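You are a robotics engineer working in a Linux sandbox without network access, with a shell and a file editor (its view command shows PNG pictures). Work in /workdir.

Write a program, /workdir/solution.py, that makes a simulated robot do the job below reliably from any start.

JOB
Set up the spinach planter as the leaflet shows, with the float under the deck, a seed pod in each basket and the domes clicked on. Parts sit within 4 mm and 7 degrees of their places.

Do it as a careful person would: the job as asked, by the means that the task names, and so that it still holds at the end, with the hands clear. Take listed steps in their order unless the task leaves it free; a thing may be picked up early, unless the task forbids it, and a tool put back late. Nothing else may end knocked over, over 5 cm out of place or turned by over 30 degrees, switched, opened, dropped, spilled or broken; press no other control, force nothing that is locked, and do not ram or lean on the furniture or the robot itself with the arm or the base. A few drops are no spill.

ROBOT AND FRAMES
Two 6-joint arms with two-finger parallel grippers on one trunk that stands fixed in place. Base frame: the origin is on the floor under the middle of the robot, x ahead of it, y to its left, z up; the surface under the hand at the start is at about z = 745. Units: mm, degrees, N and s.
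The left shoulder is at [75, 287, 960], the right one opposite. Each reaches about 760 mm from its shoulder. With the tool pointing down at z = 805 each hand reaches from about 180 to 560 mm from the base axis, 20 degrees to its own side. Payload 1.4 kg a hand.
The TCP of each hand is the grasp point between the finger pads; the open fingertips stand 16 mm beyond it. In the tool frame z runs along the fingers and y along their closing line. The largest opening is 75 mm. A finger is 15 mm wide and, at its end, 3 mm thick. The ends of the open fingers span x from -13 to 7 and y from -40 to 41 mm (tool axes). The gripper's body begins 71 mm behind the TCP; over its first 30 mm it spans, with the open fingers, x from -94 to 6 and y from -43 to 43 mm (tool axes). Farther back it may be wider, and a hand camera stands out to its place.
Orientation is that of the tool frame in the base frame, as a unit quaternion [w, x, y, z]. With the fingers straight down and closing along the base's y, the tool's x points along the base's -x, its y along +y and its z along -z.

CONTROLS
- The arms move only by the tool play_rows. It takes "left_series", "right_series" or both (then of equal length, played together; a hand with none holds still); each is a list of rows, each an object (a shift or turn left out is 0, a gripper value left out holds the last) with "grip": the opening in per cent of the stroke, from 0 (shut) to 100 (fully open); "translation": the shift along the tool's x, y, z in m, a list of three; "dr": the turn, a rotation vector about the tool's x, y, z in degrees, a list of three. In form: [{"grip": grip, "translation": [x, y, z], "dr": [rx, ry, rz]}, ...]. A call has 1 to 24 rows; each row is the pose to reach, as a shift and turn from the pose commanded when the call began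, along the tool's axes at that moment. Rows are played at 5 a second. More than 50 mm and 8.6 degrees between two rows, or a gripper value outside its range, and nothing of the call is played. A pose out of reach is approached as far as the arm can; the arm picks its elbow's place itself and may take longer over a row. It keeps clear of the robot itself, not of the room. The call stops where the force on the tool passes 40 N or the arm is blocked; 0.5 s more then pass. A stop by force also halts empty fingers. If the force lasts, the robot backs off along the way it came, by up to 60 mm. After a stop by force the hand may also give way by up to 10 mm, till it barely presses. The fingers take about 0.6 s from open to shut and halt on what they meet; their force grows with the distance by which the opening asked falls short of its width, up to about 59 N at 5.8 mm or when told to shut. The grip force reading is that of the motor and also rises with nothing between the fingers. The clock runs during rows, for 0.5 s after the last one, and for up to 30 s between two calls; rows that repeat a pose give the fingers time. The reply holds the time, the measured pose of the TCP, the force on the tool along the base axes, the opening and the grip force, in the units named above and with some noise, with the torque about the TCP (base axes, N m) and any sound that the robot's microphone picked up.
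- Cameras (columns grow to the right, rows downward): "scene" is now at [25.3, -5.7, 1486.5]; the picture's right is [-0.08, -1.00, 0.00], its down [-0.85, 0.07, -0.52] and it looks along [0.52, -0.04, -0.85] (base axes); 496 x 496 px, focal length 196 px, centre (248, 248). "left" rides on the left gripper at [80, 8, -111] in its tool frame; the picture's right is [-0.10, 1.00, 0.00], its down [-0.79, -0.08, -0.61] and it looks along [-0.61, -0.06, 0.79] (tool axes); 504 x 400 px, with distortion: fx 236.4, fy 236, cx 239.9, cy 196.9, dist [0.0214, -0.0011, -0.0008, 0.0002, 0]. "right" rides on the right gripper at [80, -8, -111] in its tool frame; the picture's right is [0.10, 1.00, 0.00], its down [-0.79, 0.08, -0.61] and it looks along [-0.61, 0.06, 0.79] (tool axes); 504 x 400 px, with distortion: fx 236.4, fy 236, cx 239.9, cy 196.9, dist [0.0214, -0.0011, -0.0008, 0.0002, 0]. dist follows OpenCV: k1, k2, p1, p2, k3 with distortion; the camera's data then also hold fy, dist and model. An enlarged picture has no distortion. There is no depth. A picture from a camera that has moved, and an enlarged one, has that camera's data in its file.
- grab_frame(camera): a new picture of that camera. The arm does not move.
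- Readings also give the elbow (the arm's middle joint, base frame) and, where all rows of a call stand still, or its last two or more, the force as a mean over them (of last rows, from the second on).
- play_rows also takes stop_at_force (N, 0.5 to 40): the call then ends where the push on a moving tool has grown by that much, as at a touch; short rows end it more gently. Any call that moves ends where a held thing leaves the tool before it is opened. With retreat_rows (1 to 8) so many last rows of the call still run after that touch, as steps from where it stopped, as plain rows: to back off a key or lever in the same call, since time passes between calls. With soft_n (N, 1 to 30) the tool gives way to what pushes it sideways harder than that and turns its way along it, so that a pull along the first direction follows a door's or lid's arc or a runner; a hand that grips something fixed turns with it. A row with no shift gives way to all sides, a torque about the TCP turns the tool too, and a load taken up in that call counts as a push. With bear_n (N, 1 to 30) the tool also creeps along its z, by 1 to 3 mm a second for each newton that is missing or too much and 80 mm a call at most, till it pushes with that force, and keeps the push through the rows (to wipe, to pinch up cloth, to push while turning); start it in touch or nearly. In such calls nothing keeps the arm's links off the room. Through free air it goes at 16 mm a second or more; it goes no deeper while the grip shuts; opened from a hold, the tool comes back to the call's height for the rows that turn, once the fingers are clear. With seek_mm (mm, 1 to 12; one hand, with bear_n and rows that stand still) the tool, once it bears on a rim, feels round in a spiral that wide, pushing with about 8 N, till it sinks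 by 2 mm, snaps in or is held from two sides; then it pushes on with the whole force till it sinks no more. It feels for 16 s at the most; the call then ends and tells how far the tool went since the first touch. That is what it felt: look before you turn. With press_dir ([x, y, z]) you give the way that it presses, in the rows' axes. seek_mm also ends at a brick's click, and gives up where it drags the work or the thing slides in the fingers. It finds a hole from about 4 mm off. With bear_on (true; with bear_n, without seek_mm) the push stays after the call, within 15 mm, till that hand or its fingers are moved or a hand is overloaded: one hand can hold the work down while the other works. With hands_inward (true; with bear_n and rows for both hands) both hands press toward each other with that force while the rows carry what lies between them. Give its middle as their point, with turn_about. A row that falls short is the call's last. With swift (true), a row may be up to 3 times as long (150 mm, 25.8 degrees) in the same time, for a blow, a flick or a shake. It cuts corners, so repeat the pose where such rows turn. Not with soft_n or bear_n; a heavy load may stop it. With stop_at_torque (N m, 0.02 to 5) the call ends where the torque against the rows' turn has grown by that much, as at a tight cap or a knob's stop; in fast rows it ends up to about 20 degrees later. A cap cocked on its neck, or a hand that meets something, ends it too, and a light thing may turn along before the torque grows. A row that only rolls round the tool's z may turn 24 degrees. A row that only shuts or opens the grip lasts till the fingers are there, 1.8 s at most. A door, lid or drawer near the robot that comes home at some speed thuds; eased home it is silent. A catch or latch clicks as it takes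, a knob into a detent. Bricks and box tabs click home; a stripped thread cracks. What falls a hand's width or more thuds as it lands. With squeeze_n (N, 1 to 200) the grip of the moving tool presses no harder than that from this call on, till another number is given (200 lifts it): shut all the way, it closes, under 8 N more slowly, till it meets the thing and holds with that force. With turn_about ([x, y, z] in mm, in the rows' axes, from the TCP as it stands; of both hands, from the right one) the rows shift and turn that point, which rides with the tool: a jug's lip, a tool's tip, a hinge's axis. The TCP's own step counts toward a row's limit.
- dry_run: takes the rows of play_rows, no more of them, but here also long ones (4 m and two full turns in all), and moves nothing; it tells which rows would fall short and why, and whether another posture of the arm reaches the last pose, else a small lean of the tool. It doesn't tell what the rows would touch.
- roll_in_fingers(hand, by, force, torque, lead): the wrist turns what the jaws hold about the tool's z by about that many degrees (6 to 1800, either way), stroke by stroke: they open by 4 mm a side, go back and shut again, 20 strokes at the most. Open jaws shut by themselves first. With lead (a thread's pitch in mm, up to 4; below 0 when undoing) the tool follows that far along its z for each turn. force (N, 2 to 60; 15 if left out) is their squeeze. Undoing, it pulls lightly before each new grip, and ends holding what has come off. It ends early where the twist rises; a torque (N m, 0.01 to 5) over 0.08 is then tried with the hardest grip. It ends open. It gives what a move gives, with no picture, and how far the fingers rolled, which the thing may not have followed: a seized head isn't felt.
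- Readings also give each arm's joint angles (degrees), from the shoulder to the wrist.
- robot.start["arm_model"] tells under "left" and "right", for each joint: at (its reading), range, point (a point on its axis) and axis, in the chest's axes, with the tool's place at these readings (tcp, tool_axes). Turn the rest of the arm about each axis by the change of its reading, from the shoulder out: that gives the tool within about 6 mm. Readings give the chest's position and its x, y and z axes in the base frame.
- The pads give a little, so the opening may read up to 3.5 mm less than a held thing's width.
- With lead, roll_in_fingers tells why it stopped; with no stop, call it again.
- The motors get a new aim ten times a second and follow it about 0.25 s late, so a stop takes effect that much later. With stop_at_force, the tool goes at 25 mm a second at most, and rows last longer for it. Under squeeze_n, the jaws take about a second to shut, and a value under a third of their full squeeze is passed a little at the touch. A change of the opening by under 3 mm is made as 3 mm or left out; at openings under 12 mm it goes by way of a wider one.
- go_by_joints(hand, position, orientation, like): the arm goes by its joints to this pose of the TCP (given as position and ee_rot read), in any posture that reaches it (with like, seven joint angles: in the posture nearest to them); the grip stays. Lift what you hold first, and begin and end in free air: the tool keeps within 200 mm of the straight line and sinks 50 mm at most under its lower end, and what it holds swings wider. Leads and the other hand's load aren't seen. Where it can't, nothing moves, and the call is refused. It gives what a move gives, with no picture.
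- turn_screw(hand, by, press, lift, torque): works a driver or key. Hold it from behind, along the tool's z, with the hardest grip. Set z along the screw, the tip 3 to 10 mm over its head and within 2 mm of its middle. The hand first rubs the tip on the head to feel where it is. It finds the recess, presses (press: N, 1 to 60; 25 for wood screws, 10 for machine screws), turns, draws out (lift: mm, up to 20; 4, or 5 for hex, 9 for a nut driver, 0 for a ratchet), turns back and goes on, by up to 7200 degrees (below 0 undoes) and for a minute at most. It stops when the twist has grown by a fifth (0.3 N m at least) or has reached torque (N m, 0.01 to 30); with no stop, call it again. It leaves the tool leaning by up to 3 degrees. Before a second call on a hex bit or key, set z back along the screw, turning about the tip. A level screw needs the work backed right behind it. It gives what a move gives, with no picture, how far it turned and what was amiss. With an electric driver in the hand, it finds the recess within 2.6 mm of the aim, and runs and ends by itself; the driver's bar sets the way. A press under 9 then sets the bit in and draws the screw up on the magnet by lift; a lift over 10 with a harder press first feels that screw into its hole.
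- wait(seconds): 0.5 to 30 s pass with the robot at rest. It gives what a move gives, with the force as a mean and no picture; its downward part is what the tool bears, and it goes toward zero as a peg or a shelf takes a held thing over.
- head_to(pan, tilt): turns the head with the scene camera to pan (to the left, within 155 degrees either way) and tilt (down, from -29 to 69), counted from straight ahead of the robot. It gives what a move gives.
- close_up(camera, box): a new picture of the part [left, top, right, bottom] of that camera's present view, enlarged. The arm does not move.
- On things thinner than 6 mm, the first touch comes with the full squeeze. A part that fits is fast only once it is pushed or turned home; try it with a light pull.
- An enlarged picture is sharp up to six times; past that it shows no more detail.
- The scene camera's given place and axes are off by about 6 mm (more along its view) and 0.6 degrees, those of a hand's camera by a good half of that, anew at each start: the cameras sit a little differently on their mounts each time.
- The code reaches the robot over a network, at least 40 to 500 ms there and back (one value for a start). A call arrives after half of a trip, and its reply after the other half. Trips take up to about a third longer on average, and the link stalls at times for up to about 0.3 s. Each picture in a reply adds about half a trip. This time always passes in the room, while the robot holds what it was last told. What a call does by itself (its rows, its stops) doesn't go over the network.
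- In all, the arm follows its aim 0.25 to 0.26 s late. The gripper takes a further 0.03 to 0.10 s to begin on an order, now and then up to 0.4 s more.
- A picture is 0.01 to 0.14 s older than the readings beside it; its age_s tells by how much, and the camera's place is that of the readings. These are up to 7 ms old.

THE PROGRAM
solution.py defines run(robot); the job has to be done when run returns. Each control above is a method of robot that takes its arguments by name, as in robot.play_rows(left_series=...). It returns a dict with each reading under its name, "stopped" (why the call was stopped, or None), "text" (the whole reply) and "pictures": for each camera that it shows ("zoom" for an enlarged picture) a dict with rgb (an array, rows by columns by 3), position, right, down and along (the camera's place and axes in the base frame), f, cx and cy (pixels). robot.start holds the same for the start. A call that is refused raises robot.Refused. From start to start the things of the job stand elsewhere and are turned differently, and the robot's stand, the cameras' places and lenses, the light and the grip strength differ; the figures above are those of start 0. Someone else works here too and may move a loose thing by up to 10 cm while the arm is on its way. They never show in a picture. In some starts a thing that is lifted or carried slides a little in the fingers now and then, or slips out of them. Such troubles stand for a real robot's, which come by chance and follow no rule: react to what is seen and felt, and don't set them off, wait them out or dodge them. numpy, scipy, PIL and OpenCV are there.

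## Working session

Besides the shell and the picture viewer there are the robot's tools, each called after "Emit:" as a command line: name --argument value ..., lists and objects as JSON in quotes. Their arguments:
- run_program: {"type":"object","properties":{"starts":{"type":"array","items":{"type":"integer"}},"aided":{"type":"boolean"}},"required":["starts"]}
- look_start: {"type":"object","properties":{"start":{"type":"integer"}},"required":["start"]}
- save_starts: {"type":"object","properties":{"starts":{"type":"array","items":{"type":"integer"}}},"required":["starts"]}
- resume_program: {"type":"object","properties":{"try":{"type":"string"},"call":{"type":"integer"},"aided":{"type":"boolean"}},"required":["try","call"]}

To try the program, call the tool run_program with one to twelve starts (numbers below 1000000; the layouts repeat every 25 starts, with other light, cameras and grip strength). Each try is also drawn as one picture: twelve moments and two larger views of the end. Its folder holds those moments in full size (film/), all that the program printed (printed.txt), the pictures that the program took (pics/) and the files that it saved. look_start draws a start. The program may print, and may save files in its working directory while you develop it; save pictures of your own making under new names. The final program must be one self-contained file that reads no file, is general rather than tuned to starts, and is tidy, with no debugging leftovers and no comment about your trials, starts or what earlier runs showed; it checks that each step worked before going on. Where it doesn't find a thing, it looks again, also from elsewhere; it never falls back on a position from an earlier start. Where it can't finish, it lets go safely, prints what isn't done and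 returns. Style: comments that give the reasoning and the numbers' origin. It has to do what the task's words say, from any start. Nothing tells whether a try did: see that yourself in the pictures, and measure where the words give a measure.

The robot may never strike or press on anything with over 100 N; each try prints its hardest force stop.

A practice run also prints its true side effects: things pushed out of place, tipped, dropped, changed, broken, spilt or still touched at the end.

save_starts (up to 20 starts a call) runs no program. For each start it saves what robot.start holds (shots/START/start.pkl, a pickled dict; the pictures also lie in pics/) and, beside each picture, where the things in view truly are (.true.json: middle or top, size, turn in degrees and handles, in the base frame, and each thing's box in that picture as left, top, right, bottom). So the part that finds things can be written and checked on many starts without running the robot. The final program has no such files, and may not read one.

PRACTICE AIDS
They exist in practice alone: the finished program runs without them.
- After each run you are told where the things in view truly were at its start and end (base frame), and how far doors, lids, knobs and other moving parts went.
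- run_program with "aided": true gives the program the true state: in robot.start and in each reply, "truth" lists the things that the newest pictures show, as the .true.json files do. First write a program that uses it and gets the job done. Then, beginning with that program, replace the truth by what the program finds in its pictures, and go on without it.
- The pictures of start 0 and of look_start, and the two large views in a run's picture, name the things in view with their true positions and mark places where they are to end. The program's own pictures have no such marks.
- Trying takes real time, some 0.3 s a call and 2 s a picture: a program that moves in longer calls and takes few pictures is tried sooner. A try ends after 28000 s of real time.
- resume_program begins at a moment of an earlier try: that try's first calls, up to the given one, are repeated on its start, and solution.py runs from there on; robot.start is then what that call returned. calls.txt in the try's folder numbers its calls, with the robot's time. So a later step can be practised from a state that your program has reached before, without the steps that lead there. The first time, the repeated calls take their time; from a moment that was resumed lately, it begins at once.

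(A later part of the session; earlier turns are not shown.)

```bash
cd /workdir && cat src/30_shapes.py src/40_arm.py
```

```text
# ---------------------------------------------------------------------------
# The parts. Sizes were measured in enlarged pictures. Each part's frame has its origin in the
# middle of its underside and z up as it ends; the long parts run along y, the float's end at -y.
# ---------------------------------------------------------------------------
BENCH_Z, BOARD_Z = 745.0, 757.0  # the bench, and the 12 mm board on which the kit is laid out
BOARD_HALF = vec(160, 380)
TANK_HEIGHT, SOCKET_Y, FLOAT_Y = 70.0, 164.5, -115.0
HOLES_Y = (107.0, 51.0, -5.0, -61.0)
DECK_THICKNESS = 16.0
PAD = vec(-2, 0, 8)  # the middle of the fingertips' faces in the tool frame, 9 mm from their ends

# A way to hold a part: the tool's pose in the part's frame, the width between the fingers, and
# how much worse it is than the best way.
Grasp = namedtuple("Grasp", "pose width cost")


def grasp_at(point, R, width, cost, pad=PAD):
    return Grasp(pose(point - R @ pad, R), width, cost)


def facing(rows, eye):
    """Which edge samples have their outward side turned to the eye."""
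    return ((eye - rows[:, :3]) * rows[:, 6:9]).sum(1) > 0


def cone(profile, y=0.0):
    return Solid(np.vstack([circle((0, y, z), r, ANY, n=12)[:, :3] for r, z in profile]))


def grid_of_balls(xs, ys, zs, radius):
    return np.array([(x, y, z, radius) for x in xs for y in ys for z in zs], float)


class Shape:
    grain = 0.6  # mm: finer detail, such as a bevel, is not in the outlines


class Tank(Shape):
    name, middle = "tank", vec(0, 0, 35)
    solids = [box((-42, 42), (-152, 152), (0, 69.5))] + [cone([(12, 0), (12, 69.5)], y) for y in (-SOCKET_Y, SOCKET_Y)]
    walls = solids[1:] + [box(xs, ys, (0, 69.5)) for s in (-1, 1) for xs, ys in
                          (((s * 30, s * 42), (-152, 152)), ((-42, 42), (s * 142, s * 152)))]

    def outline(self, eye):
        rows = [rectangle(42, 152, TANK_HEIGHT, WHITE), rectangle(30, 142, TANK_HEIGHT, WHITE, -1)]
        for s in (-1, 1):
            rim = circle((0, s * SOCKET_Y, TANK_HEIGHT), 12.5, WHITE, n=20)
            rows += [rim[abs(rim[:, 1]) > 156], circle((0, s * SOCKET_Y, TANK_HEIGHT), 8.5, WHITE, -1, n=16)]
            if s * eye[0] > 52:
                rows.append(line((s * 42, -148, 0), (s * 42, 148, 0), -Z, WHITE, 10))
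        return np.vstack(rows)


class Deck(Shape):
    name, mass, squeeze, middle, spins, rolls = "deck", 0.10, 200, vec(0, 0, 8), (0,), (0, -8, 8)
    solids = [box((-28.5, 28.5), (-141, 141), (0, 15.5))]
    balls = grid_of_balls((-20.5, 0, 20.5), np.linspace(-133, 133, 22), (8,), 8)
    # The fingertips take only the upper half, so that the lower half can go into the tank.
    grasps = [grasp_at(vec(0, y, 16), tool_axes(yaw, lean), 57, abs(lean) / 30 + abs(y) / 20)
              for yaw in (-90, 90) for lean in range(-35, 41, 5) for y in (0, -25, 25)]

    def outline(self, eye):
        top = rectangle(28.5, 141, DECK_THICKNESS, GREEN)
        rows = [top[~facing(top, eye)]]
        for s in (-1, 1):
            if s * eye[0] > 28.5:
                rows.append(line((s * 28.5, -139, 0), (s * 28.5, 139, 0), -Z, GREEN, 8))
            if s * eye[1] > 141:
                rows.append(line((-26, s * 141, 0), (26, s * 141, 0), -Z, GREEN, 4))
        # A hole's far wall is green too, but darker: so brightness counts as well there.
        rows += [circle((0, y, DECK_THICKNESS), 17.5, GREEN / 2 + 0.6, -1) for y in HOLES_Y]
        return np.vstack(rows + [circle((0, FLOAT_Y, DECK_THICKNESS), 6.5, GREEN / 2 + 0.6, -1, n=12)])


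class Bar(Shape):
    name, mass, squeeze, middle, spins = "light bar", 0.15, 200, vec(0, 0, 29), (0, 180)
    rolls = (0, -8, 8, -14, 14, -20, 20)  # far off, the hand has to lean; the bar then rolls flat against the pads
    solids = [box((-24, 24), (-180, 180), (20, 38))] + [cone([(12, 0), (12, 20)], y) for y in (-SOCKET_Y, SOCKET_Y)]
    balls = np.vstack([grid_of_balls((-15, 0, 15), np.linspace(-171, 171, 26), (29,), 9),
                       grid_of_balls((0,), (-SOCKET_Y, SOCKET_Y), (12,), 12)])
    grasps = [grasp_at(vec(0, y, 26), tool_axes(90, lean), 48, abs(lean) / 30 + abs(y) / 20)
              for lean in range(-35, 41, 5) for y in (0, -25, 25)]

    def outline(self, eye):
        """The green stripe, and the silhouette of the body: a box with its edges rounded by 4 mm."""
        rows = [rectangle(3, 140, 38, GREEN, trim=1)] if eye[2] > 60 else []
        half, eye = vec(20, 176, 5), eye - self.middle
        for along, (i, j) in enumerate(((1, 2), (2, 0), (0, 1))):
            for a, b in ((-1, -1), (-1, 1), (1, -1), (1, 1)):
                if (a * eye[i] > half[i] + 4) != (b * eye[j] > half[j] + 4):
                    at = (a * np.eye(3)[i] + b * np.eye(3)[j]) * half
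                    end = half * np.eye(3)[along]
                    out = unit(np.cross(end, at - eye))
                    out *= np.sign(out @ (at / half))
                    at = at + 4 * out + self.middle
                    rows.append(line(at - end, at + end, out, WHITE, 8 if along == 1 else 4))
        return np.vstack(rows)


class Holder(Shape):
    """The wooden block in which the posts come."""
    name, middle, holes = "holder", vec(0, 0, 20), (pose((0, -37, 0)), pose((0, 37, 0)))
    solids = [box((-20, 20), (-65, 65), (0, 39.5))]

    def outline(self, eye):
        top = rectangle(20, 65, 40, ANY)
        foot = top[facing(top, eye)]
        foot[:, 2], foot[:, 6:9] = 0, -Z
        return np.vstack([top, foot])


class Lathe(Shape):
    """A round part: a profile of (radius, height) from the bottom up, and the tone of each stretch.

    hulls are profiles of convex pieces that enclose it. holds lists where on its axis the fingers
    may take it, as (height, width, cost). rings are circles on an end face, seen from that end only.
    """
    mass, spins, rolls = 0.0, range(0, 360, 15), (0,)

    def __init__(self, name, profile, tones, hulls, holds, centre, squeeze, rings=()):
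        self.name, self.rings, self.squeeze, self.middle = name, rings, squeeze, centre * Z
        self.r, self.z = np.array(profile, float).T
        self.tones = np.broadcast_to(tones, (len(profile) - 1, 3))
        self.height, self.radius = self.z[-1], self.r.max()
        self.solids = [cone(hull) for hull in hulls]
        levels = np.union1d(self.z, np.arange(0, self.height, 5))
        self.skin = np.vstack([circle((0, 0, z), np.interp(z, self.z, self.r), ANY, n=24)[:, :3] for z in levels])
        self.balls = np.vstack([self.ring_of_balls(z) for z in np.linspace(4, self.height - 4, int(self.height / 7))])
        self.grasps = [grasp_at(height * Z, tool_axes(0, lean), width, cost + (pad - 8) / 3, PAD + (pad - 8) * Z)
                       for height, width, cost in holds for lean in range(-180, 180, 10) for pad in (8, 11)]
        self.circles = [np.vstack([circle((0, 0, z), r, self.tones[min(i, len(self.tones) - 1)],
                                          n=max(12, int(2.4 * r))) for i, (r, z) in enumerate(profile)])]

    def ring_of_balls(self, z):
        r = np.interp(z, self.z, self.r)
        centres = circle((0, 0, z), r - 6, ANY, n=8)[:, :3] if r > 9 else [z * Z]
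        return np.column_stack([centres, np.full(len(centres), 6 if r > 9 else r)])

    def outline(self, eye):
        """The silhouette: of the profile's circles and of the lines where the sight grazes its cones."""
        rows, far, towards = list(self.circles), max(np.hypot(eye[0], eye[1]), 1e-6), np.arctan2(eye[1], eye[0])
        for r0, z0, r1, z1, tone in zip(self.r, self.z, self.r[1:], self.z[1:], self.tones):
            slope = (r1 - r0) / max(z1 - z0, 1e-6)
            c = (r0 + slope * (eye[2] - z0)) / far
            if z1 - z0 > 3 and abs(c) < 1:
                for a in (towards - np.arccos(c), towards + np.arccos(c)):
                    out = vec(np.cos(a), np.sin(a), 0)
                    rows.append(line(r0 * out + z0 * Z, r1 * out + z1 * Z, out, tone, max(2.5, (z1 - z0) / 24)))
        rows = np.vstack(rows)
        across = np.cross(rows[:, :3] - eye, rows[:, 3:6])
        across *= 0.25 / np.maximum(np.linalg.norm(across, axis=1, keepdims=True), 1e-9)
        ahead, behind = self.covers(eye, rows[:, :3] + across), self.covers(eye, rows[:, :3] - across)
        rows[:, 6:9] = np.where(ahead[:, None], -across, across) * 4
        rows = [rows[ahead != behind]]
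        for z, radius, tone, side, up in self.rings:
            if (eye[2] - z) * up > 0.4 * far:
                rows.append(circle((0, 0, z), radius, tone, side, n=max(8, int(1.6 * radius)), weight=0.7))
        return np.vstack(rows)

    def covers(self, eye, points):
        """Which of the sight lines through these points pass through the part."""
        d = points - eye
        d[:, 2] = np.where(abs(d[:, 2]) < 1e-3, 1e-3, d[:, 2])
        rate = d[:, :2] / d[:, 2:]
        foot = eye[:2] - rate * eye[2]
        slope = np.diff(self.r) / np.maximum(np.diff(self.z), 1e-6)
        r0 = self.r[:-1] - slope * self.z[:-1]
        # Along a sight line, (distance from the axis)^2 - radius^2 is a parabola in the height.
        a = (rate ** 2).sum(1, keepdims=True) - slope ** 2
        b = (rate * foot).sum(1, keepdims=True) - slope * r0
        c = (foot ** 2).sum(1, keepdims=True) - r0 ** 2
        lowest = np.clip(-b / np.where(abs(a) < 1e-12, 1e-12, a), self.z[:-1], self.z[1:])
        return np.any([(a * z + 2 * b) * z + c < 0 for z in (lowest, self.z[:-1], self.z[1:])], axis=(0, 2))


class Group(Shape):
    """Shapes that are fixed to each other, each with its pose in the group's frame."""

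    def __init__(self, members):
        self.members = members
        self.pieces = [placed(shape, T) for shape, T in members]
        self.solids = sum(self.pieces, [])

    def outline(self, eye):
        out = []
        for i, (shape, T) in enumerate(self.members):
            rows = shape.outline(apply(inv(T), eye)).copy()
            rows[:, :3] = apply(T, rows[:, :3])
            rows[:, 3:6], rows[:, 6:9] = rows[:, 3:6] @ T[:3, :3].T, rows[:, 6:9] @ T[:3, :3].T
            for solid in sum(self.pieces[:i] + self.pieces[i + 1:], []):
                rows = rows[~solid.hides(eye, rows[:, :3])]
            out.append(rows)
        return np.vstack(out)


def placed(shape, T):
    return [solid.at(T) for solid in shape.solids]


class Thing:
    def __init__(self, shape, T):
        self.shape, self.pose, self.solids, self.middle = shape, T, placed(shape, T), apply(T, shape.middle)

    @property
    def points(self):
        return np.vstack([solid.points for solid in self.solids])


TANK, DECK, BAR, HOLDER = Tank(), Deck(), Bar(), Holder()
BASKET = Lathe("basket", [(11.7, 0), (17.2, 39.9), (22, 40), (22, 49.3), (18.2, 49.4), (18.2, 55)], DARK,
               hulls=[[(11.7, 0), (17.2, 40)], [(22, 40), (22, 49.3), (18.2, 55)]],
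               holds=[(47, 44, 0)], centre=36, squeeze=30, rings=[(55, 15.5, vec(0.6, 0.6, 0.6), -1, 1)])
POD = Lathe("pod", [(8.2, 0), (9, 3), (12.9, 40.5), (12.9, 62)], DARK,
            hulls=[[(9, 0), (13, 39), (13, 62)]], holds=[(54, 26, 0), (44, 26, 2), (28, 24, 4)], centre=35, squeeze=20,
            rings=[(61.3, 2, vec(0.5, 0.5, 0), 1, 1)])
DOME = Lathe("dome", [(21.7, 0), (21.7, 17), (20, 23.5), (15.5, 29.5), (7, 33.5)], PALE,
             hulls=[[(22.5, 0), (22.5, 18), (17, 29), (7, 34)]], holds=[(12, 45, 0), (15, 45, 1), (8, 45, 2)],
             centre=16, squeeze=40, rings=[(0, 20.3, PALE, -1, -1), (0, 22.5, PALE, 1, -1)])
DOME.grain = 1.4  # its clear wall shows as two outlines, 1.7 mm apart, which have to merge
FLOAT = Lathe("float", [(12, 0), (15, 3), (15, 22), (12, 25), (4.5, 25.1), (4.5, 90.5), (3, 94)],
              [WHITE] * 4 + [RED] * 2, hulls=[[(15, 0), (15, 25)], [(4.5, 25), (4.5, 94)]],
              holds=[(76, 9, 0), (13, 30, 2)], centre=22, squeeze=30)
POST = Lathe("post", [(7, 0), (7, 200)], ANY, hulls=[[(7, 0), (7, 200)]],
             holds=[(115, 14, 0), (145, 14, 1), (180, 14, 2)], centre=100, squeeze=200)

# ---------------------------------------------------------------------------
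# The hand, in the tool frame, as measured in side views. A finger is a triangle that tapers
# from 102 x 25 mm at the body to 11 x 3 mm at its end.
# ---------------------------------------------------------------------------
FINGER_Z = (-62, -50, -40, -22, -10, 17)
FINGER_BACK, FINGER_THICKNESS = (-96, -80, -61, -41, -30, -5), (25, 21, 18, 12, 8, 3)


def finger_balls():
    balls, z = [], 15.0
    while z > -66:
        back, half = np.interp(z, FINGER_Z, FINGER_BACK), np.interp(z, FINGER_Z, FINGER_THICKNESS) / 2
        r = max(half, 2.0)
        balls += [(x, r, z, r) for x in np.linspace(back + r, 6 - r, int((6 - back) / max(1.8 * r, 5)) + 1)]
        z -= max(1.5 * r, 4.5)
    return np.array(balls)


FINGER = finger_balls()
PALM = np.vstack([grid_of_balls((-82, -57, -31, -7), (-33, -11, 11, 33), (-80,), 16),  # the fingers' rails
                  grid_of_balls((-44,), (0,), (-115, -140, -165), 33), [(-88, 0, -102, 17)],  # the motors
                  grid_of_balls(range(0, 75, 12), (0,), (-122,), 12), [(88, 0, -120, 21)]])  # camera and stalk
HAND_BACK = [box((-104, -8), (-36, 36), (-200, -100)), box((-8, 108), (-24, 24), (-142, -100))]


@lru_cache
def hand_balls(opening):
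    finger = FINGER + (0, opening / 2, 0, 0)
    return np.vstack([finger, finger * (1, -1, 1, 1), PALM])


def hand_solids(opening):
    """The fingers and the palm, a little too large, for what they hide."""
    fingers = [Solid([(x, s * (opening / 2 + y), z + 1) for z, back, thick in zip(FINGER_Z, FINGER_BACK, FINGER_THICKNESS)
                      for x in (back - 1, 7.5) for y in (-1.2, thick + 1.5)]) for s in (-1, 1)]
    return fingers + [box((-96, 9), (-65, 65), (-100, -60))]


def balls_at(T, balls):
    return np.column_stack([apply(T, balls[:, :3]), balls[:, 3]])


# ---------------------------------------------------------------------------
# One arm: where its hand truly is, and how to bring it somewhere
# ---------------------------------------------------------------------------
FRICTION = vec(0.30, 0.65, 0.50, 0.38, 0.45, 0.42)  # degrees by which each joint stops short of its aim
BACKLASH = 0.15  # degrees by which the arm trails the base motor; gravity takes up the other joints' play
LEAD = FRICTION + vec(BACKLASH, 0, 0, 0, 0, 0)
STIFFNESS = np.radians(vec(80, 80, 80, 10, 10, 10))  # N m per degree between aim and angle, from force readings
# Rough link masses (frame, centre, kg); they only give the shape of the sag, whose size is fitted.
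MASSES = ((1, (0, 0, 132), 1.47), (2, (-50, 0, 125), 1.0), (3, (0, 0, 40), 0.47), (4, (0, 0, 20), 0.4),
          (5, (5, 0, 70), 0.7))
# The errors that are fitted at each start, as (usual value, spread): six joint offsets, the base's
# shift and tilt, the camera's shift and tilt on its mount, and the give of joints 2 to 5 per N m.
ERRORS = np.array([(0, 0.8), (0.6, 0.6), (0, 0.6), (0, 3), (0, 2), (0, 3),
                   (0, 15), (0, 12), (3, 5), (0, 0.3), (-0.7, 0.3), (0, 0.6),
                   (0, 4), (0, 4), (0, 4), (0, 0.35), (0, 0.35), (0, 0.35),
                   (0.03, 0.015), (0.005, 0.015), (0.3, 0.15), (0.5, 0.3)])
UNMODELLED = np.diag(vec(0.4, 0.4, 0.4, 0.05, 0.05, 0.05) ** 2)  # what that model leaves, mm and degrees
# The links as rows of balls: (frame, from, to, radius).
LINKS = ((1, (0, 0, 150), (0, 0, 264), 50), (2, (-60, 0, 30), (-60, 0, 245), 42), (3, (0, 0, 37), (0, 0, 74), 40))


class Trouble(Exception):
    """A step did not work; the message says what was seen or felt."""


def jacobian(hand, q):
    """Tool shift (mm) and turn (rad) per radian of each joint, and gravity's torque on each (N m)."""
    frames = links(hand, q)
    axes = np.array([f[:3, k] for f, k in zip(frames, (2, 1, 1, 1, 0, 2))])
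    origins = np.array([f[:3, 3] for f in frames[:6]])
    torque = np.zeros(6)
    for k, centre, mass in MASSES:
        arm = apply(frames[k], centre) - origins[:k + 1]
        torque[:k + 1] += 9.81e-3 * mass * (axes[:k + 1, 1] * arm[:, 0] - axes[:k + 1, 0] * arm[:, 1])
    return np.vstack([np.cross(axes, frames[6][:3, 3] - origins).T, axes.T]), torque


def take(robot, camera, whole, points, margin):
    """A camera's whole picture, or an enlarged one of the part that shows these points."""
    if points is None:
        return View(robot.grab_frame(camera=camera)["pictures"][camera])
    pixels = np.clip(whole.project(points), 0, whole.size)
    low, high = pixels.min(0) - margin, pixels.max(0) + margin
    size = whole.size * np.clip(((high - low) / whole.size).max(), 1 / 6, 0.98)  # sharp up to six times
    low = np.clip((low + high - size) / 2, 0, whole.size - size)
    reply = robot.close_up(camera=camera, box=[int(v) for v in np.r_[low, low + size]])
    return View(reply["pictures"]["zoom"])


class Arm:
    def __init__(self, robot, hand):
        self.robot, self.hand = robot, hand
        self.whole = View(robot.start["pictures"][hand])
        self.mount = inv(tool_of(robot.start, hand)) @ self.whole.given
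        self.errors, self.covariance = ERRORS[:, 0].copy(), np.diag(ERRORS[:, 1] ** 2)
        self.sightings = []
        self.held = None                                    # a Thing, with its pose in the tool frame
        self.q = inverse(hand, tool_of(robot.start, hand))  # the motors' angles, as read
        self.aim, self.aim_known = self.q.copy(), True      # and as last commanded
        self.load = np.zeros(6)                             # the share of the aim that bears a force
        self.base_angle = self.q[0]                         # the arm's side of the base joint's play
        self.read(robot.start)

    # -- the true pose ------------------------------------------------------
    def footing(self, errors):
        base = pose(BASE[self.hand])
        return nudged(base, errors[6:12]) @ inv(base)

    @staticmethod
    def sag(errors, torque):
        return np.r_[0, errors[18:22], 0] * torque + vec(0, 0, 0, 0.09, 0.09, 0) * np.tanh(torque / 0.05)

    def model(self, q, errors=None, torque=None):
        e = self.errors if errors is None else errors
        torque = jacobian(self.hand, q)[1] if torque is None else torque
        return self.footing(e) @ forward(self.hand, q + e[:6] + self.sag(e, torque))

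    def camera(self, q, errors=None, torque=None):
        e = self.errors if errors is None else errors
        return self.model(q, e, torque) @ nudged(self.mount, e[12:18])

    @property
    def angles(self):
        return np.r_[self.base_angle, self.q[1:]]

    @property
    def tool(self):
        return self.model(self.angles)

    def roughly(self, T):
        """The joint angles for one tool pose or many, but for the sag of about half a degree."""
        return inverse(self.hand, inv(self.footing(self.errors)) @ T) - self.errors[:6]

    def solve(self, T):
        """The joint angles that truly bring the tool to T."""
        q = self.roughly(T)
        if slack(q) < 0:
            raise Trouble(f"the {self.hand} hand cannot reach {T[:3, 3].round()}")
        return q - self.sag(self.errors, jacobian(self.hand, q)[1])

    def read(self, reply):
        self.reply, self.opening = reply, reply[self.hand + "_gripper_width"]
        self.moved_to(tool_of(reply, self.hand))

    def moved_to(self, T):
        q = inverse(self.hand, T)
        self.q = self.q if np.isnan(q).any() else q
        self.base_angle = float(np.clip(self.base_angle, self.q[0] - BACKLASH, self.q[0] + BACKLASH))

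    def frames(self, q):
        return self.footing(self.errors) @ np.array(links(self.hand, q + self.errors[:6]))

    def link_balls(self, q):
        frames = self.frames(q)
        return np.vstack([balls_at(frames[k], np.linspace((*a, r), (*b, r), 5)) for k, a, b, r in LINKS])

    def balls(self, q, opening, loaded=True):
        """The room that the arm, its hand and what it holds take up at these joint angles."""
        tool = self.frames(q)[6]
        held = [balls_at(tool @ self.held.pose, self.held.shape.balls)] if loaded and self.held else []
        return np.vstack([self.link_balls(q), balls_at(tool, hand_balls(round(opening)))] + held)

    def solids(self):
        """The same as solids, for the other arm to avoid."""
        frames, hand = self.frames(self.angles), hand_solids(self.opening) + HAND_BACK
        solids = [box((a[0] - r, a[0] + r), (-r, r), (a[2] - r, b[2] + r)).at(frames[k]) for k, a, b, r in LINKS]
        return solids + [solid.at(frames[6]) for solid in hand + (self.held.solids if self.held else [])]

    # -- the hand camera and the calibration --------------------------------
    def look(self, points=None, margin=25):
        """A picture from the hand camera; enlarged round the given base-frame points, if any."""
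        self.whole.pose = self.camera(self.angles)
        view = take(self.robot, self.hand, self.whole, points, margin)
        self.moved_to(view.given @ inv(self.mount))
        view.pose, view.angles = self.camera(self.angles), self.angles
        view.fingers = [s.at(self.tool) for s in hand_solids(self.opening)]
        return view

    def learn(self, view, fit, truth):
        """Refit the arm's errors, given that a thing that stands at `truth` appeared at fit.pose."""
        weight = fit.seen @ np.linalg.inv(np.eye(6) + UNMODELLED @ fit.seen)
        self.sightings.append((view.angles, view.pose, fit.pose, truth, weight))
        for _ in range(2):
            H = np.diag(ERRORS[:, 1] ** -2.0)
            g = H @ (ERRORS[:, 0] - self.errors)
            for q, assumed, seen, true, weight in self.sightings:
                J, expected = self.sensitivity(q, assumed, true)
                miss = gap(expected, seen)
                weight = weight / (1 + miss @ weight @ miss / 400 * (len(self.sightings) > 4))
                H, g = H + J.T @ weight @ J, g + J.T @ weight @ miss
            self.covariance = np.linalg.inv(H)
            self.errors = self.errors + self.covariance @ g

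    def sensitivity(self, q, assumed, true):
        """How a thing's apparent pose changes with each error, and that apparent pose."""
        torque = jacobian(self.hand, q)[1]
        appears = [assumed @ inv(self.camera(q, self.errors + d, torque)) @ true
                   for d in np.vstack([np.zeros(len(ERRORS)), 0.01 * np.eye(len(ERRORS))])]
        return np.column_stack([gap(appears[0], T) for T in appears[1:]]) / 0.01, appears[0]

    def doubt(self, q, T):
        """The covariance of the apparent pose of a thing at T, seen from joint angles q."""
        J = self.sensitivity(q, self.camera(q), T)[0]
        return J @ self.covariance @ J.T + UNMODELLED

    # -- moving -------------------------------------------------------------
    def play(self, aims, grip=None, **options):
        """Play joint aims as rows, five a second; a step that is too long for one row gets several."""
        rows = [self.aim]
        for q in aims:
            step = gap(forward(self.hand, rows[-1]), forward(self.hand, q))
            rows += list(np.linspace(rows[-1], q, 2 + int(max(norm(step[:3]) / 47, norm(step[3:]) / 8)))[1:])
        for first in range(1, len(rows), 24):
            start, series, motor = inv(forward(self.hand, self.aim)), [], self.q[0]
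            for self.aim in rows[first:first + 24]:
                D = start @ forward(self.hand, self.aim)
                series.append({"translation": (D[:3, 3] / 1000).tolist(), "dr": rotvec(D).tolist()})
                if grip is not None:
                    series[-1]["grip"] = float(np.clip(grip / 0.75, 0, 100))
                motor = np.clip(motor, self.aim[0] - FRICTION[0], self.aim[0] + FRICTION[0])
                self.base_angle = np.clip(self.base_angle, motor - BACKLASH, motor + BACKLASH)
            self.read(self.robot.play_rows(**{self.hand + "_series": series}, **options))
            if self.reply["stopped"]:
                self.aim, self.aim_known, self.load = self.q.copy(), False, np.zeros(6)
                raise Trouble(f"the {self.hand} arm was stopped: {self.reply['stopped']}")

    def take_aim(self):
        """Rows count from the commanded pose, which a stop leaves unknown; an absolute move sets it anew."""
        T = forward(self.hand, self.q)
        x, y, z, w = Rotation.from_matrix(T[:3, :3]).as_quat().tolist()
        self.aim, self.aim_known, self.load = self.q.copy(), True, np.zeros(6)
        self.read(self.robot.go_by_joints(hand=self.hand, position=T[:3, 3].tolist(), orientation=[w, x, y, z],
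                                          like=self.reply[self.hand + "_joint angles"]))

    def leverage(self, q, point):
        """The shift (mm) and turn (degrees) of a point in the tool frame, per degree of each joint."""
        J = jacobian(self.hand, q)[0]
        return np.vstack([np.radians(J[:3] + np.cross(J[3:].T, forward(self.hand, q)[:3, :3] @ point).T), J[3:]])

    def bearing(self, q, push):
        """What the soft joints' aim needs on top, to carry the load and to push down with `push` N."""
        point, weight = (apply(self.held.pose, self.held.shape.middle), 9.81 * self.held.shape.mass) if self.held else (PAD, 0)
        return np.degrees(self.leverage(q, point)[2]) / 1000 * (weight - push) / STIFFNESS

    def follow(self, path, grip=None, push=0.0, rest=1, extra=0.0):
        """Bring the joints along a path, each aimed ahead of its motion by what friction costs it."""
        aims, at, way = [], self.angles, np.clip((self.aim - self.load - self.angles) / LEAD, -1, 1)
        for q, force in zip(path, np.broadcast_to(push, len(path))):
            moving = abs(q - at) > 0.1
            way, at = np.where(moving, np.sign(q - at), way), np.where(moving, q, at)
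            self.load = self.bearing(q, force)
            aims.append(at + way * (LEAD + extra * moving) + self.load)
        self.play(aims + aims[-1:] * rest, grip)

    def paced(self, corners, speed):
        """Rows along straight lines in joint space, easing in and out; speed in mm a row."""
        corners = np.array(corners)
        fine = np.vstack([np.linspace(a, b, 2 + int(abs(b - a).max() / 8)) for a, b in zip(corners, corners[1:])])
        tools = np.array([forward(self.hand, q)[:3, 3] for q in fine])
        # A row may turn by 8.6 degrees and shift by 50 mm, so a degree counts as 6 mm.
        steps = np.maximum(np.linalg.norm(np.diff(tools, axis=0), axis=1), 6 * abs(np.diff(fine, axis=0)).max(1))
        length = np.r_[0, np.cumsum(steps)]
        n = int(length[-1] / speed) + 2
        rate = np.minimum(1.0, np.minimum(np.arange(n) + 1, n - np.arange(n)) / 2)
        at = np.cumsum(rate) / rate.sum() * length[-1]
        return list(np.column_stack([np.interp(at, length, fine[:, j]) for j in range(6)]))

    def straight(self, A, B, speed):
        """The joint path that takes the tool straight from A to B, slowing down at the end."""
        step = gap(A, B)
        n = int(max(norm(step[:3]), 3 * norm(step[3:])) / speed) + 1
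        return [self.solve(nudged(A, step * s)) for s in np.r_[np.arange(1, n), n - 0.4, n] / n]

    def glide(self, *poses, speed=12.0, **options):
        poses = (self.tool,) + poses
        self.follow(sum((self.straight(A, B, speed) for A, B in zip(poses, poses[1:])), []), **options)

    def settle(self, T, point, tolerance, tries=6):
        """Nudge joints till a point of the tool frame is where T has it, within six tolerances.

        A joint sticks till it jumps by a quarter of a degree, and lands to 0.17 degrees. So as few
        as will do are moved, and one that has stuck is aimed farther ahead the next time.
        """
        extra = np.zeros(6)
        for _ in range(tries):
            miss = gap(self.tool @ pose(point), T @ pose(point)) / tolerance
            if norm(miss) < 1:
                return
            J, options, before = self.leverage(self.q, point) / tolerance[:, None], [], self.angles
            for joints in (list(c) for n in range(1, 7) for c in combinations(range(6), n)):
                step = np.zeros(6)
                step[joints] = np.linalg.solve(J[:, joints].T @ J[:, joints] + 0.05 * np.eye(len(joints)), J[:, joints].T @ miss)
                step = np.sign(step) * np.maximum(abs(step), 0.25)
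                options.append((norm(miss - J @ step) ** 2 + (0.17 * norm(J[:, joints])) ** 2, step))
            step = min(options, key=lambda option: option[0])[1]
            self.follow([before + step], rest=0, extra=extra)
            extra = np.where((step != 0) & (abs(self.angles - before) < 0.08), extra + 0.15, 0.0)
            note("settle", miss * tolerance, step, self.angles - before)  # dev

    def grip(self, opening, **options):
        """Move the fingers. The aims go back to where the joints are, or these would creep meanwhile."""
        self.load = self.bearing(self.q, 0)
        self.play([self.q + self.load] * 2, opening, **options)
```

```bash
cd /workdir && cat src/50_scene.py src/60_plan.py
```

```text
# ---------------------------------------------------------------------------
# Finding things in pictures
# ---------------------------------------------------------------------------
WORK_LOW, WORK_HIGH = vec(130, -760), vec(800, 760)  # the part of the bench that the hands can reach


def corners(low, high):
    return box(*zip(low, high)).points


def level(T, z):
    return pose((T[0, 3], T[1, 3], z), turn(Z * heading(T[:3, 0])))


def disc(diameter):
    return cv2.getStructuringElement(cv2.MORPH_ELLIPSE, (2 * int(diameter / 2) + 1,) * 2)


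def top_view(view, T, low, high, mm):
    """The picture as if seen square on to the x-y plane of T; rows run along x, columns along y."""
    x, y = np.meshgrid(np.arange(low[0], high[0], mm), np.arange(low[1], high[1], mm), indexing="ij")
    return view.colours(view.project(apply(T, np.stack([x, y, 0 * x], -1))))


def find_long_part(view, shape, height, foot, yaws):
    """The best fit of a long, level part anywhere on the bench, by the edges of its top face."""
    mm = 2.0
    image = logs(top_view(view, pose((foot + height) * Z), WORK_LOW, WORK_HIGH, mm))
    rows = shape.outline(vec(0, 0, 2000))
    rows = rows[abs(rows[:, 2] - height) < 6]
    layers = []
    for tone in np.unique(rows[:, 9:12], axis=0):
        layer = cv2.GaussianBlur(image @ tone.astype(np.float32), (0, 0), 1.0)
        layers.append((rows[(rows[:, 9:12] == tone).all(1)], np.tanh(np.maximum(layer - np.median(layer), 0) / 0.6)))
    found = []
    for yaw in yaws:
        R, score = turn(Z * yaw), 0
        half = (abs(rows[:, :3] @ R.T).max(0)[:2] / mm).astype(int) + 4
        for some, layer in layers:
            mask = np.zeros(2 * half + 1, np.float32)
            for side in (-1, 1):
                at = np.round((some[:, :3] - side * 3.2 * some[:, 6:9]) @ R.T / mm).astype(int)[:, :2] + half
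                np.add.at(mask, tuple(at.T), side / len(rows))
            score = score + cv2.matchTemplate(layer.astype(np.float32), mask, cv2.TM_CCORR)
        best = np.unravel_index(score.argmax(), score.shape)
        found.append((score.max(), pose(np.r_[WORK_LOW + (best + half) * mm, foot], R)))
    found.sort(key=lambda f: -f[0])
    fits = [Fit(view, shape, T, spread((20, 20, 8), (0.6, 0.6, 4))) for _, T in found[:3]]
    return max(fits, key=lambda f: f.count)


def find_holder(view, tank):
    """The best fit of the holder with its two posts, anywhere on the board."""
    kit, found = Group([(HOLDER, np.eye(4))] + [(POST, T) for T in HOLDER.holes]), []
    shifts = np.array([(x, y, 0) for x in range(-200, 200, 3) for y in range(-51, 51, 3)], float)
    for y in range(-400, 401, 100):
        T = tank @ pose((90, y, 0))
        score = scan(view, kit, T, shifts)
        found.append(Fit(view, kit, shifted(T, shifts[score.argmax()]), spread((5, 5, 1), (0.3, 0.3, 2))))
    return max(found, key=lambda f: f.count)


class Board:
    """The board under the tank, whose edges show as thin dark lines, and the bench round it."""

    def __init__(self, views, tank):
        low, high, across, along = vec(-200, -520), vec(250, 520), 0, 0
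        for view in views:
            grey = logs(top_view(view, tank, low, high, 1.0)).mean(-1)
            dark = cv2.GaussianBlur(grey, (0, 0), 3.0) - grey
            across = np.maximum(across, np.median(dark[150:430], 0))
            along = np.maximum(along, np.percentile(np.diff(grey[:, 160:880], axis=0), 25, axis=1))
        width = int(2 * BOARD_HALF[1])
        y = low[1] + (across[:-width] + across[width:]).argmax() + BOARD_HALF[1]
        # The front edge is the last step up from the shaded front face before the tank's own.
        x = low[0] + 100 + along[100:150].argmax() + BOARD_HALF[0]
        self.pose = tank @ pose((x, y, 0))
        self.solids = [box((0, 2000), (-2000, 2000), (0, BENCH_Z)),
                       box(*zip(-BOARD_HALF, BOARD_HALF), (-20, 0)).at(self.pose)]

    def inside(self, points):
        """How far points lie within the board's outline."""
        return (BOARD_HALF - abs(apply(inv(self.pose), points)[..., :2])).min(-1)

    def rests(self, shape, R, view, pixel):
        """The poses of a part with axes R and its middle at a pixel: on the board, on the bench, or
        tipped over the edge between. The edge is known to about 4 mm. Each comes with its tilt's doubt."""
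        high, low = (standing(shape, R, view, pixel, z) for z in (BOARD_Z, BENCH_Z))
        skin = apply(low, shape.skin)
        foot, middle = skin[skin[:, 2] < BENCH_Z + 4], apply(standing(shape, R, view, pixel, BENCH_Z + 5), shape.middle)
        poses = [(high, 1.0)] * bool(self.inside(apply(high, shape.middle)) > -4)
        poses += [(low, 1.0)] * bool(self.inside(skin[skin[:, 2] < BOARD_Z]).max() < 4)
        local = apply(inv(self.pose), middle)[:2]
        k = (BOARD_HALF - abs(local)).argmin()
        outward = self.pose[:3, k] * np.sign(local[k])
        span = np.ptp(foot @ outward)
        if span > 30 and -span / 2 - 4 < self.inside(middle) < 4:
            tip = turn(np.cross(Z, outward) * np.degrees(np.arcsin((BOARD_Z - BENCH_Z) / (0.88 * span))))
            poses.append((standing(shape, tip @ R, view, pixel, BENCH_Z), 4.0))
        return poses or [(low, 3.0)]


def standing(shape, R, view, pixel, ground):
    """The pose of a round part with axes R that touches the ground and has its middle at a pixel."""
    height = -((shape.skin - shape.middle) @ R[2]).min()
    return pose(view.on_plane(pixel, ground + height) - R @ shape.middle, R)


# How each round part can come to rest: the angles of its axis from the vertical.
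POSTURES = {BASKET: (0, 180, 75), POD: (0, 180, 84), DOME: (0, 180), FLOAT: (0, 99), POST: (90,)}


class Search:
    """The loose round parts that a view shows on the wood.

    Each pixel's colour, compared with the wood round it, speaks for or against each kind of part.
    Silhouettes in every posture are matched to that; the best are then fitted to the edges.
    """

    def __init__(self, view, board, known):
        self.view, self.board = view, board
        pixels = np.stack(np.meshgrid(np.arange(view.size[0]), np.arange(view.size[1])), -1)
        self.ground = view.on_plane(pixels, BOARD_Z)
        down = view.ray(pixels)[..., 2] < -0.2
        self.mm = view.scale(view.on_plane(view.size * (0.5, 0.4), BOARD_Z + 20))  # pixels per mm
        covered = cv2.dilate(view.silhouette(known + view.fingers), disc(5 * self.mm)) > 0
        rgb = logs(view.smooth)
        features = np.stack([rgb[..., 1], rgb[..., 0] - rgb[..., 1], rgb[..., 1] - rgb[..., 2]], -1)
        wood = down & ~covered & (features[..., 1] > 0.18) & (features[..., 2] > 0.08)
        usual = np.median(features[wood], 0) if wood.any() else vec(4.7, 0.35, 0.4)
        off = features - usual
        wood &= (abs(off[..., 1]) < 0.17) & ((off[..., 0] > -0.2) | (off[..., 2] > -0.1))
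        weight = wood.astype(np.float32) + 1e-3
        blur = (int(70 * self.mm) | 1,) * 2
        local = cv2.blur(np.float32(off * wood[..., None]), blur) / cv2.blur(weight, blur)[..., None]
        bright, red, yellow = np.moveaxis(off - local, -1, 0)
        # Against the wood, in log units: pods and baskets are 0.3 to 0.9 darker and 0.25 less yellow
        # (shadows keep their yellow), domes and white are 0.25 less red, the float's rod 0.7 more.
        dark = np.minimum((-yellow - 0.09) / 0.08, (-bright - 0.12) / 0.15)
        pale = np.minimum((-red - 0.13) / 0.06, (bright + 0.35) / 0.15)
        rod, white = (red - 0.25) / 0.12, np.minimum(pale, bright / 0.1 + 0.5)
        # The evidence for each of a shape's solids; blobs in the last one start the search.
        self.evidence = {BASKET: [dark, dark], POD: [np.minimum(dark, (red + 0.26) / 0.05)], DOME: [pale], POST: [pale],
                         FLOAT: [np.maximum(white, -0.4), rod]}
        self.evidence = {shape: np.float32(np.clip(e, -1, 1)) for shape, e in self.evidence.items()}
        self.other = ~wood & ~covered & down
        # The bench ends 60 mm before the board, and the floor beyond it is dark too.
        self.open = np.ones_like(covered)
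        self.close(covered | ~down | (self.ground[..., 0] < board.pose[0, 3] - BOARD_HALF[0] - 50))

    def close(self, pixels):
        """Leave out pixels that are hidden or explained; they count a little against any part."""
        self.open &= ~pixels
        for layers in self.evidence.values():
            layers[:, pixels] = -0.2

    def all(self, shapes=(FLOAT, BASKET, POD, DOME)):
        """Every part in view as (shape, pose, quality), the plainest first."""
        found = []
        for kinds, size in (((FLOAT,), 3), ((BASKET, POD), 15), ((DOME,), 24), ((POST,), 8)):
            if kinds[0] in shapes:
                seeds = cv2.blur(self.evidence[kinds[0]][-1], (int(size * self.mm) | 1,) * 2)
                seeds *= ((self.ground[..., :2] > WORK_LOW) & (self.ground[..., :2] < WORK_HIGH)).all(-1)
                for _ in range(14):
                    _, top, _, seed = cv2.minMaxLoc(seeds * self.open)
                    if top < 0.45:
                        break
                    best = self.explain(kinds, vec(*seed))
                    cv2.circle(seeds, seed, int(20 * self.mm), 0, -1)
                    if best and best[2] > 0.5:
                        found.append(best)
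                        self.close(cv2.dilate(self.view.silhouette(placed(*best[:2])), disc(3 * self.mm)) > 0)
        return found

    def explain(self, shapes, seed):
        """The shape, pose and quality that best account for the blob at this pixel."""
        matches = []
        for shape in shapes:
            for tilt in POSTURES[shape]:
                yaws = range(0, 360, 12 if shape.height < 90 else 6) if tilt % 180 else (0,)
                tried = [self.match(shape, turn(Z * yaw) @ turn(Y * tilt), seed) for yaw in yaws]
                tried.sort(key=lambda m: -m[0])
                matches += tried[:1] + [m for m in tried if m[2][:, 2] @ tried[0][2][:, 2] < 0][:1]
        most = max(m[0] for m in matches)
        fits = [self.refine(shape, *rest) for gain, shape, R, pixel in matches if gain > max(0.55 * most, 0)
                for rest in self.board.rests(shape, R, self.view, pixel)]
        return max(fits, key=lambda f: f[2], default=None)

    def match(self, shape, R, seed):
        """How much evidence a silhouette can cover near the seed, and the pixel of its middle then."""
        T = standing(shape, R, self.view, seed, (BOARD_Z + BENCH_Z) / 2)
        pixels = self.view.project(apply(T, shape.skin[::5]))
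        corner = np.floor(pixels.min(0)) - 3
        size = np.minimum(np.ceil(pixels.max(0)) + 4 - corner, 400)
        masks = np.float32(self.masks(shape, T, size, corner))
        reach = int(min(0.75 * shape.height * self.view.scale(apply(T, shape.middle)), 150))
        gain = sum(cv2.matchTemplate(self.cut(evidence, corner - reach, size + 2 * reach), mask, cv2.TM_CCORR)
                   for evidence, mask in zip(self.evidence[shape], masks))
        # The silhouette has to cover the seed.
        covers = self.cut(masks.sum(0)[::-1, ::-1], corner + size - 1 - seed - reach, gain.shape[::-1], 0.0)
        _, top, _, at = cv2.minMaxLoc(np.where(covers > 0, gain, -1e9))
        return top, shape, R, seed + at - reach

    def masks(self, shape, T, *window):
        """The pixels of each of a shape's solids; the last one counts where they overlap."""
        masks = [self.view.silhouette([solid], *window) for solid in placed(shape, T)]
        return [mask > masks[-1] for mask in masks[:-1]] + [masks[-1] > 0]

    def cut(self, image, corner, size, outside=-0.2):
        """A window of an image; what lies outside the picture counts a little against."""
        move = np.float32([[1, 0, -corner[0]], [0, 1, -corner[1]]])
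        return cv2.warpAffine(image, move, tuple(int(v) for v in size), flags=cv2.INTER_NEAREST, borderValue=outside)

    def refine(self, shape, T, tilt):
        """Fit the edges, with the part resting on the ground; the quality is 1 for a perfect match."""
        view, pivot = self.view, pose(apply(T, shape.middle), turn(Z * heading(T[:3, 2])))
        fit = Fit(view, shape, T, spread_about(pivot, T, (8, 8, 1 + tilt / 3), (tilt, tilt, 12)), reaches=(6, 4, 3, 2))
        T = fit.pose
        masks = self.masks(shape, T)
        mask = np.uint8(sum(masks))
        rim = (cv2.dilate(mask, disc(8 * self.mm)) > cv2.dilate(mask, disc(2 * self.mm))) & self.open
        inside = (mask > 0) & self.open
        if inside.sum() < 0.5 * mask.sum() or not rim.any() or not view.within(view.project(apply(T, shape.middle)), 12 * self.mm + 4):
            return shape, T, 0.0
        layers = self.evidence[shape]
        agreement = (sum(e[m & inside].sum() for e, m in zip(layers, masks)) / inside.sum() + 1) / 2
        agreement -= (layers[:, rim].max(0) > 0).mean()
        usual = 0.04 * (T[2, 2] > 0.9) - 0.005 * min(fit.surprise, 20)  # most parts stand upright
        return shape, T, float(fit.support + agreement) / 2 + usual

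    def clutter(self):
        """Solids for what is wider than any part, such as the leaflet; they are left out of the search."""
        other = cv2.morphologyEx(np.uint8(self.other & self.open), cv2.MORPH_CLOSE, disc(7 * self.mm))
        wide = cv2.dilate(cv2.erode(other, disc(78 * self.mm)), disc(110 * self.mm)) & other
        count, labels = cv2.connectedComponents(wide)
        solids = []
        for patch in (labels == i for i in range(1, count)):
            points = np.minimum(self.ground[patch][:, :2], WORK_HIGH + 400)
            outline = cv2.approxPolyDP(cv2.convexHull(np.float32(points)), 4, True)[:, 0]
            if patch.sum() > (60 * self.mm) ** 2 and len(outline) > 2 and np.median(self.evidence[BASKET][0][patch]) < 0:
                # A patch that stretches far away from the camera is something upright.
                top = 350 if np.ptp(points[:, 0]) > 260 else 40
                solids.append(Solid([(x, y, BENCH_Z + z) for x, y in outline for z in (0, top)]))
                self.close(patch)
        return solids


class Head:
    """The scene camera. It stays put, and the tank fixes its true pose."""

    def __init__(self, robot):
        self.robot, self.correction = robot, np.eye(4)
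        robot.head_to(pan=0, tilt=58)
        robot.wait(seconds=0.5)
        self.whole = View(robot.grab_frame(camera="scene")["pictures"]["scene"])

    def look(self, points, margin=4):
        view = take(self.robot, "scene", self.whole, points, margin)
        view.pose = self.correction @ view.given
        return view

    def anchor(self, seen, truth):
        self.correction = truth @ inv(seen) @ self.correction
        self.whole.pose = self.correction @ self.whole.given


# ---------------------------------------------------------------------------
# Choosing grasps and routes
# ---------------------------------------------------------------------------
STANDOFF = 70.0  # from this far back the hand camera sees a part past the fingers
PARK = {hand: vec(85 * SIDE[hand], -12, 100, 80, 0, 0) for hand in HANDS}  # out of the scene camera's sight
TRUNK = [box((-150, 90), (-90, 90), (0, 1600))] + [cone([(60, 0), (60, 990)]).at(pose(BASE[h] * (1, 1, 0))) for h in HANDS]

# A place in the planter: its pose in the tank's frame, the height above it at which the part
# begins to go in, by how much it may then be off sideways, and from how high it may be let go.
Seat = namedtuple("Seat", "shape pose entry play drops")
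Stance = namedtuple("Stance", "cost tool opening")
NOWHERE = Stance(np.inf, None, None)


def strain(q):
    """A cost for postures near the end of a joint's range or with a nearly straight elbow."""
    free = slack(q)
    return np.where(free < 2, np.inf, np.maximum(10 - free, 0) / 5 + np.maximum(40 - np.nan_to_num(q[..., 2]), 0) / 20)


@lru_cache
def grasps_of(shape):
    """The grasps at which only the pads touch the part, on the way in as well."""
    room = Room(shape.solids)
    return [g for g in shape.grasps if all(room.gaps(balls_at(backed(g.pose, back), hand_balls(g.width + more))).min() > 0.5
                                           for back, more in ((0, 3), (15, 10), (35, 10)))]


class Stances:
    """Where an arm can have its tool to hold a part at pose T: by grasp, and by the part's symmetries.

    Reach is worked out for all at once and gives a lower bound of the cost; room only when asked.
    `ways` lists (height above T, play of each open finger, cost), the best first.
    """

    def __init__(self, arm, shape, T, grasps, room, rise, ways, rolls=(0,)):
        self.arm, self.grasps, self.room, self.ways, self.known = arm, grasps, room, ways, {}
        turns = list(product(shape.spins, rolls))
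        poses = np.array([pose(shape.middle, turn(Z * spin) @ turn(Y * roll)) @ pose(-shape.middle) for spin, roll in turns])
        self.tools = tools = T @ poses @ np.array([g.pose for g in grasps])[:, None]
        q = arm.roughly(np.array([tools, backed(tools, STANDOFF), shifted(tools, rise * Z)]))
        lean, tilt = np.arccos(np.clip(-tools[..., 2, 2], -1, 1)), abs(tools[..., 2, 1])
        way = np.nan_to_num(abs(q[1] - arm.q).max(-1))
        self.bounds = strain(q).max(0) + 1.5 * lean + 3 * tilt + way / 150 + [abs(roll) / 4 for _, roll in turns]

    def best(self, i):
        if i not in self.known:
            best = NOWHERE
            for k in np.argsort(self.bounds[i]):
                if self.bounds[i, k] >= best.cost:
                    break
                for height, play, cost in self.ways:
                    tool, opening = shifted(self.tools[i, k], height * Z), min(round(self.grasps[i].width + 2 * play), 75)
                    cost += self.bounds[i, k]
                    if cost < best.cost:
                        best = min(best, Stance(cost + self.crowding(tool, opening, self.grasps[i].width), tool, opening),
                                   key=lambda stance: stance.cost)
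            self.known[i] = best
        return self.known[i]

    def crowding(self, tool, opening, width):
        """A cost for what comes near the hand, open or shut, and near its way there."""
        balls = [self.arm.balls(self.arm.roughly(tool), opening, False), balls_at(tool, hand_balls(round(width)))]
        gaps = self.room.gaps(np.vstack(balls))
        if gaps.min() < 1.5:
            return np.inf
        way = self.room.gaps(np.vstack([balls_at(backed(tool, back), hand_balls(opening)) for back in (15, 35, STANDOFF)]))
        gaps = np.minimum(gaps, way - 1)
        return np.inf if gaps.min() < 1.5 else float((np.maximum(9 - gaps, 0) ** 2).sum() / 20)


def picking(arm, thing, grasps, room):
    rise = 50 if thing.shape is POST else 20
    return Stances(arm, thing.shape, thing.pose, grasps, room, rise, ((0, 10, 0), (0, 7, 0.7), (0, 4.5, 2)), thing.shape.rolls)


def placing(arm, seat, T, grasps, room):
    ways = [(drop, play, drop / 5 + cost) for drop in seat.drops for play, cost in ((8, 0), (4, 1))]
    return Stances(arm, seat.shape, T, grasps, room, seat.entry + 15, ways)


def best_grasp(pick, place, limit=np.inf):
    """The cheapest grasp that suits both ends, as (cost, index), if there is one under the limit."""
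    own = np.array([g.cost for g in pick.grasps])
    bounds, best = own + pick.bounds.min(1) + place.bounds.min(1), (limit, None)
    for i in np.argsort(bounds):
        if bounds[i] >= best[0]:
            break
        cost = own[i] + place.best(i).cost
        if cost + pick.bounds[i].min() < best[0] and cost + pick.best(i).cost < best[0]:
            best = (cost + pick.best(i).cost, i)
    return best


def apart(a, b):
    """The distance between two sets of balls."""
    return float((cdist(a[:, :3], b[:, :3]) - a[:, 3:] - b[:, 3]).min())


def second_grasps(first, place):
    """How the other hand can take a part from grasp `first` and seat it: (cost, grasp), the best first."""
    giver = np.vstack([balls_at(backed(first.pose, back), hand_balls(round(first.width + more)))
                       for back, more in ((0, 0), (0, 14), (25, 14))])
    own, found = np.array([g.cost for g in place.grasps]), []
    for i in np.argsort(own + place.bounds.min(1))[:40]:
        grasp = place.grasps[i]
        for spin in range(0, 360, 15) if np.isfinite(place.best(i).cost) else ():
            T = pose(R=turn(Z * spin)) @ grasp.pose
            free = min(apart(giver, balls_at(backed(T, back), hand_balls(grasp.width + more)))
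                       for back, more in ((0, 0), (0, 18), (25, 18)))
            if free > 3:
                found.append((own[i] + place.best(i).cost + max(12 - free, 0) / 2, grasp._replace(pose=T)))
    return sorted(found, key=lambda f: f[0])


def meeting(giver, taker, grasps, room, spot):
    """The tool poses near a spot at which one hand can take what the other holds, by one of these grasps."""
    axes = np.array([turn(Z * yaw) @ turn(Y * -lean) @ tool_axes(roll) for yaw, lean, roll in
                     product(range(-120, 121, 15), range(30, 121, 15), range(-180, 180, 20))])
    offsets = np.array(list(product((-60, 0), (-60, 0, 60), (0, 50))))
    gives = np.tile(np.eye(4), (len(offsets), len(axes), 1, 1))
    gives[..., :3, :3], gives[..., :3, 3] = axes, spot + offsets[:, None]
    costs = strain(giver.roughly(np.array([gives, backed(gives, 50)]))).max(0) + np.linalg.norm(offsets, axis=1)[:, None] / 60
    gives, costs, best = gives[np.isfinite(costs)], costs[np.isfinite(costs)], (np.inf,)
    costs = costs + abs(giver.roughly(gives)[:, 3:]).max(1) / 60
    for own, grasp in grasps[:12]:
        takes = gives @ giver.held.pose @ grasp.pose
        q = taker.roughly(np.array([takes, backed(takes, STANDOFF)]))
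        total = own + costs + strain(q).max(0) + np.nan_to_num(abs(q[0, :, 3:]).max(1)) / 60
        for k in np.argsort(total)[:60]:
            if total[k] >= best[0]:
                break
            a, b = giver.balls(giver.roughly(gives[k]), 75), taker.balls(q[0, k], 75)
            if room.gaps(np.vstack([a, b])).min() > 25 and apart(giver.link_balls(giver.roughly(gives[k])), b) > 20 \
                    and apart(taker.link_balls(q[0, k]), a) > 20:
                best = total[k], gives[k], grasp
    if len(best) == 1:
        raise Trouble(f"no place for the hands to pass the {giver.held.shape.name}")
    return best[1:]


def route(arm, goal, opening, room, margin):
    """Corners in joint space from where the arm is to `goal`, `margin` mm clear of the room if it can.

    Straight is tried first, then ways with either end raised and drawn in, then random detours.
    """
    def gap_at(q):
        return room.gaps(arm.balls(q, opening)).min()

    def raised(q):
        T = forward(arm.hand, q)
        inward = unit((BASE[arm.hand] - T[:3, 3]) * (1, 1, 0))
        moves = ((30, 0), (70, 15), (120, 40), (180, 90), (20, 90), (80, 170), (220, 170))
        found = inverse(arm.hand, np.array([shifted(T, up * Z + back * inward) for up, back in moves]))
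        return [q] + [np.clip(f, LOWEST + 3, HIGHEST - 3) for f in found if not np.isnan(f).any()]

    def clear(corners, margin):
        path = arm.paced(corners, 15)
        need = np.minimum(ends[0] + 2 * np.arange(len(path)), ends[1] + 2 * np.arange(len(path))[::-1]) - 2
        order = np.argsort(np.arange(len(path)) % 5, kind="stable")  # coarse first, to fail early
        return all(gap_at(path[i]) >= min(need[i], margin) for i in order)

    start, random = arm.angles, np.random.default_rng(0)
    ends = gap_at(start), gap_at(goal)
    ways = [[start, a, b, goal] for a in raised(start) for b in raised(goal)]
    ways.sort(key=lambda way: abs(np.diff(way, axis=0)).sum(0) @ vec(3, 3, 2, 1, 1, 0.3))
    for k in random.integers(len(ways), size=150):
        _, a, b, _ = ways[k]
        via = (a + b) / 2 + random.normal((0, -10, 5, 0, 0, 0), (10, 12, 15, 20, 20, 20))
        ways.append([start, a, np.clip(via, LOWEST + 5, HIGHEST - 5), b, goal])
    for share, way in product((1, 0.5), ways):
        if clear(way, share * margin):
            return way
    raise Trouble(f"no clear route for the {arm.hand} arm")
```

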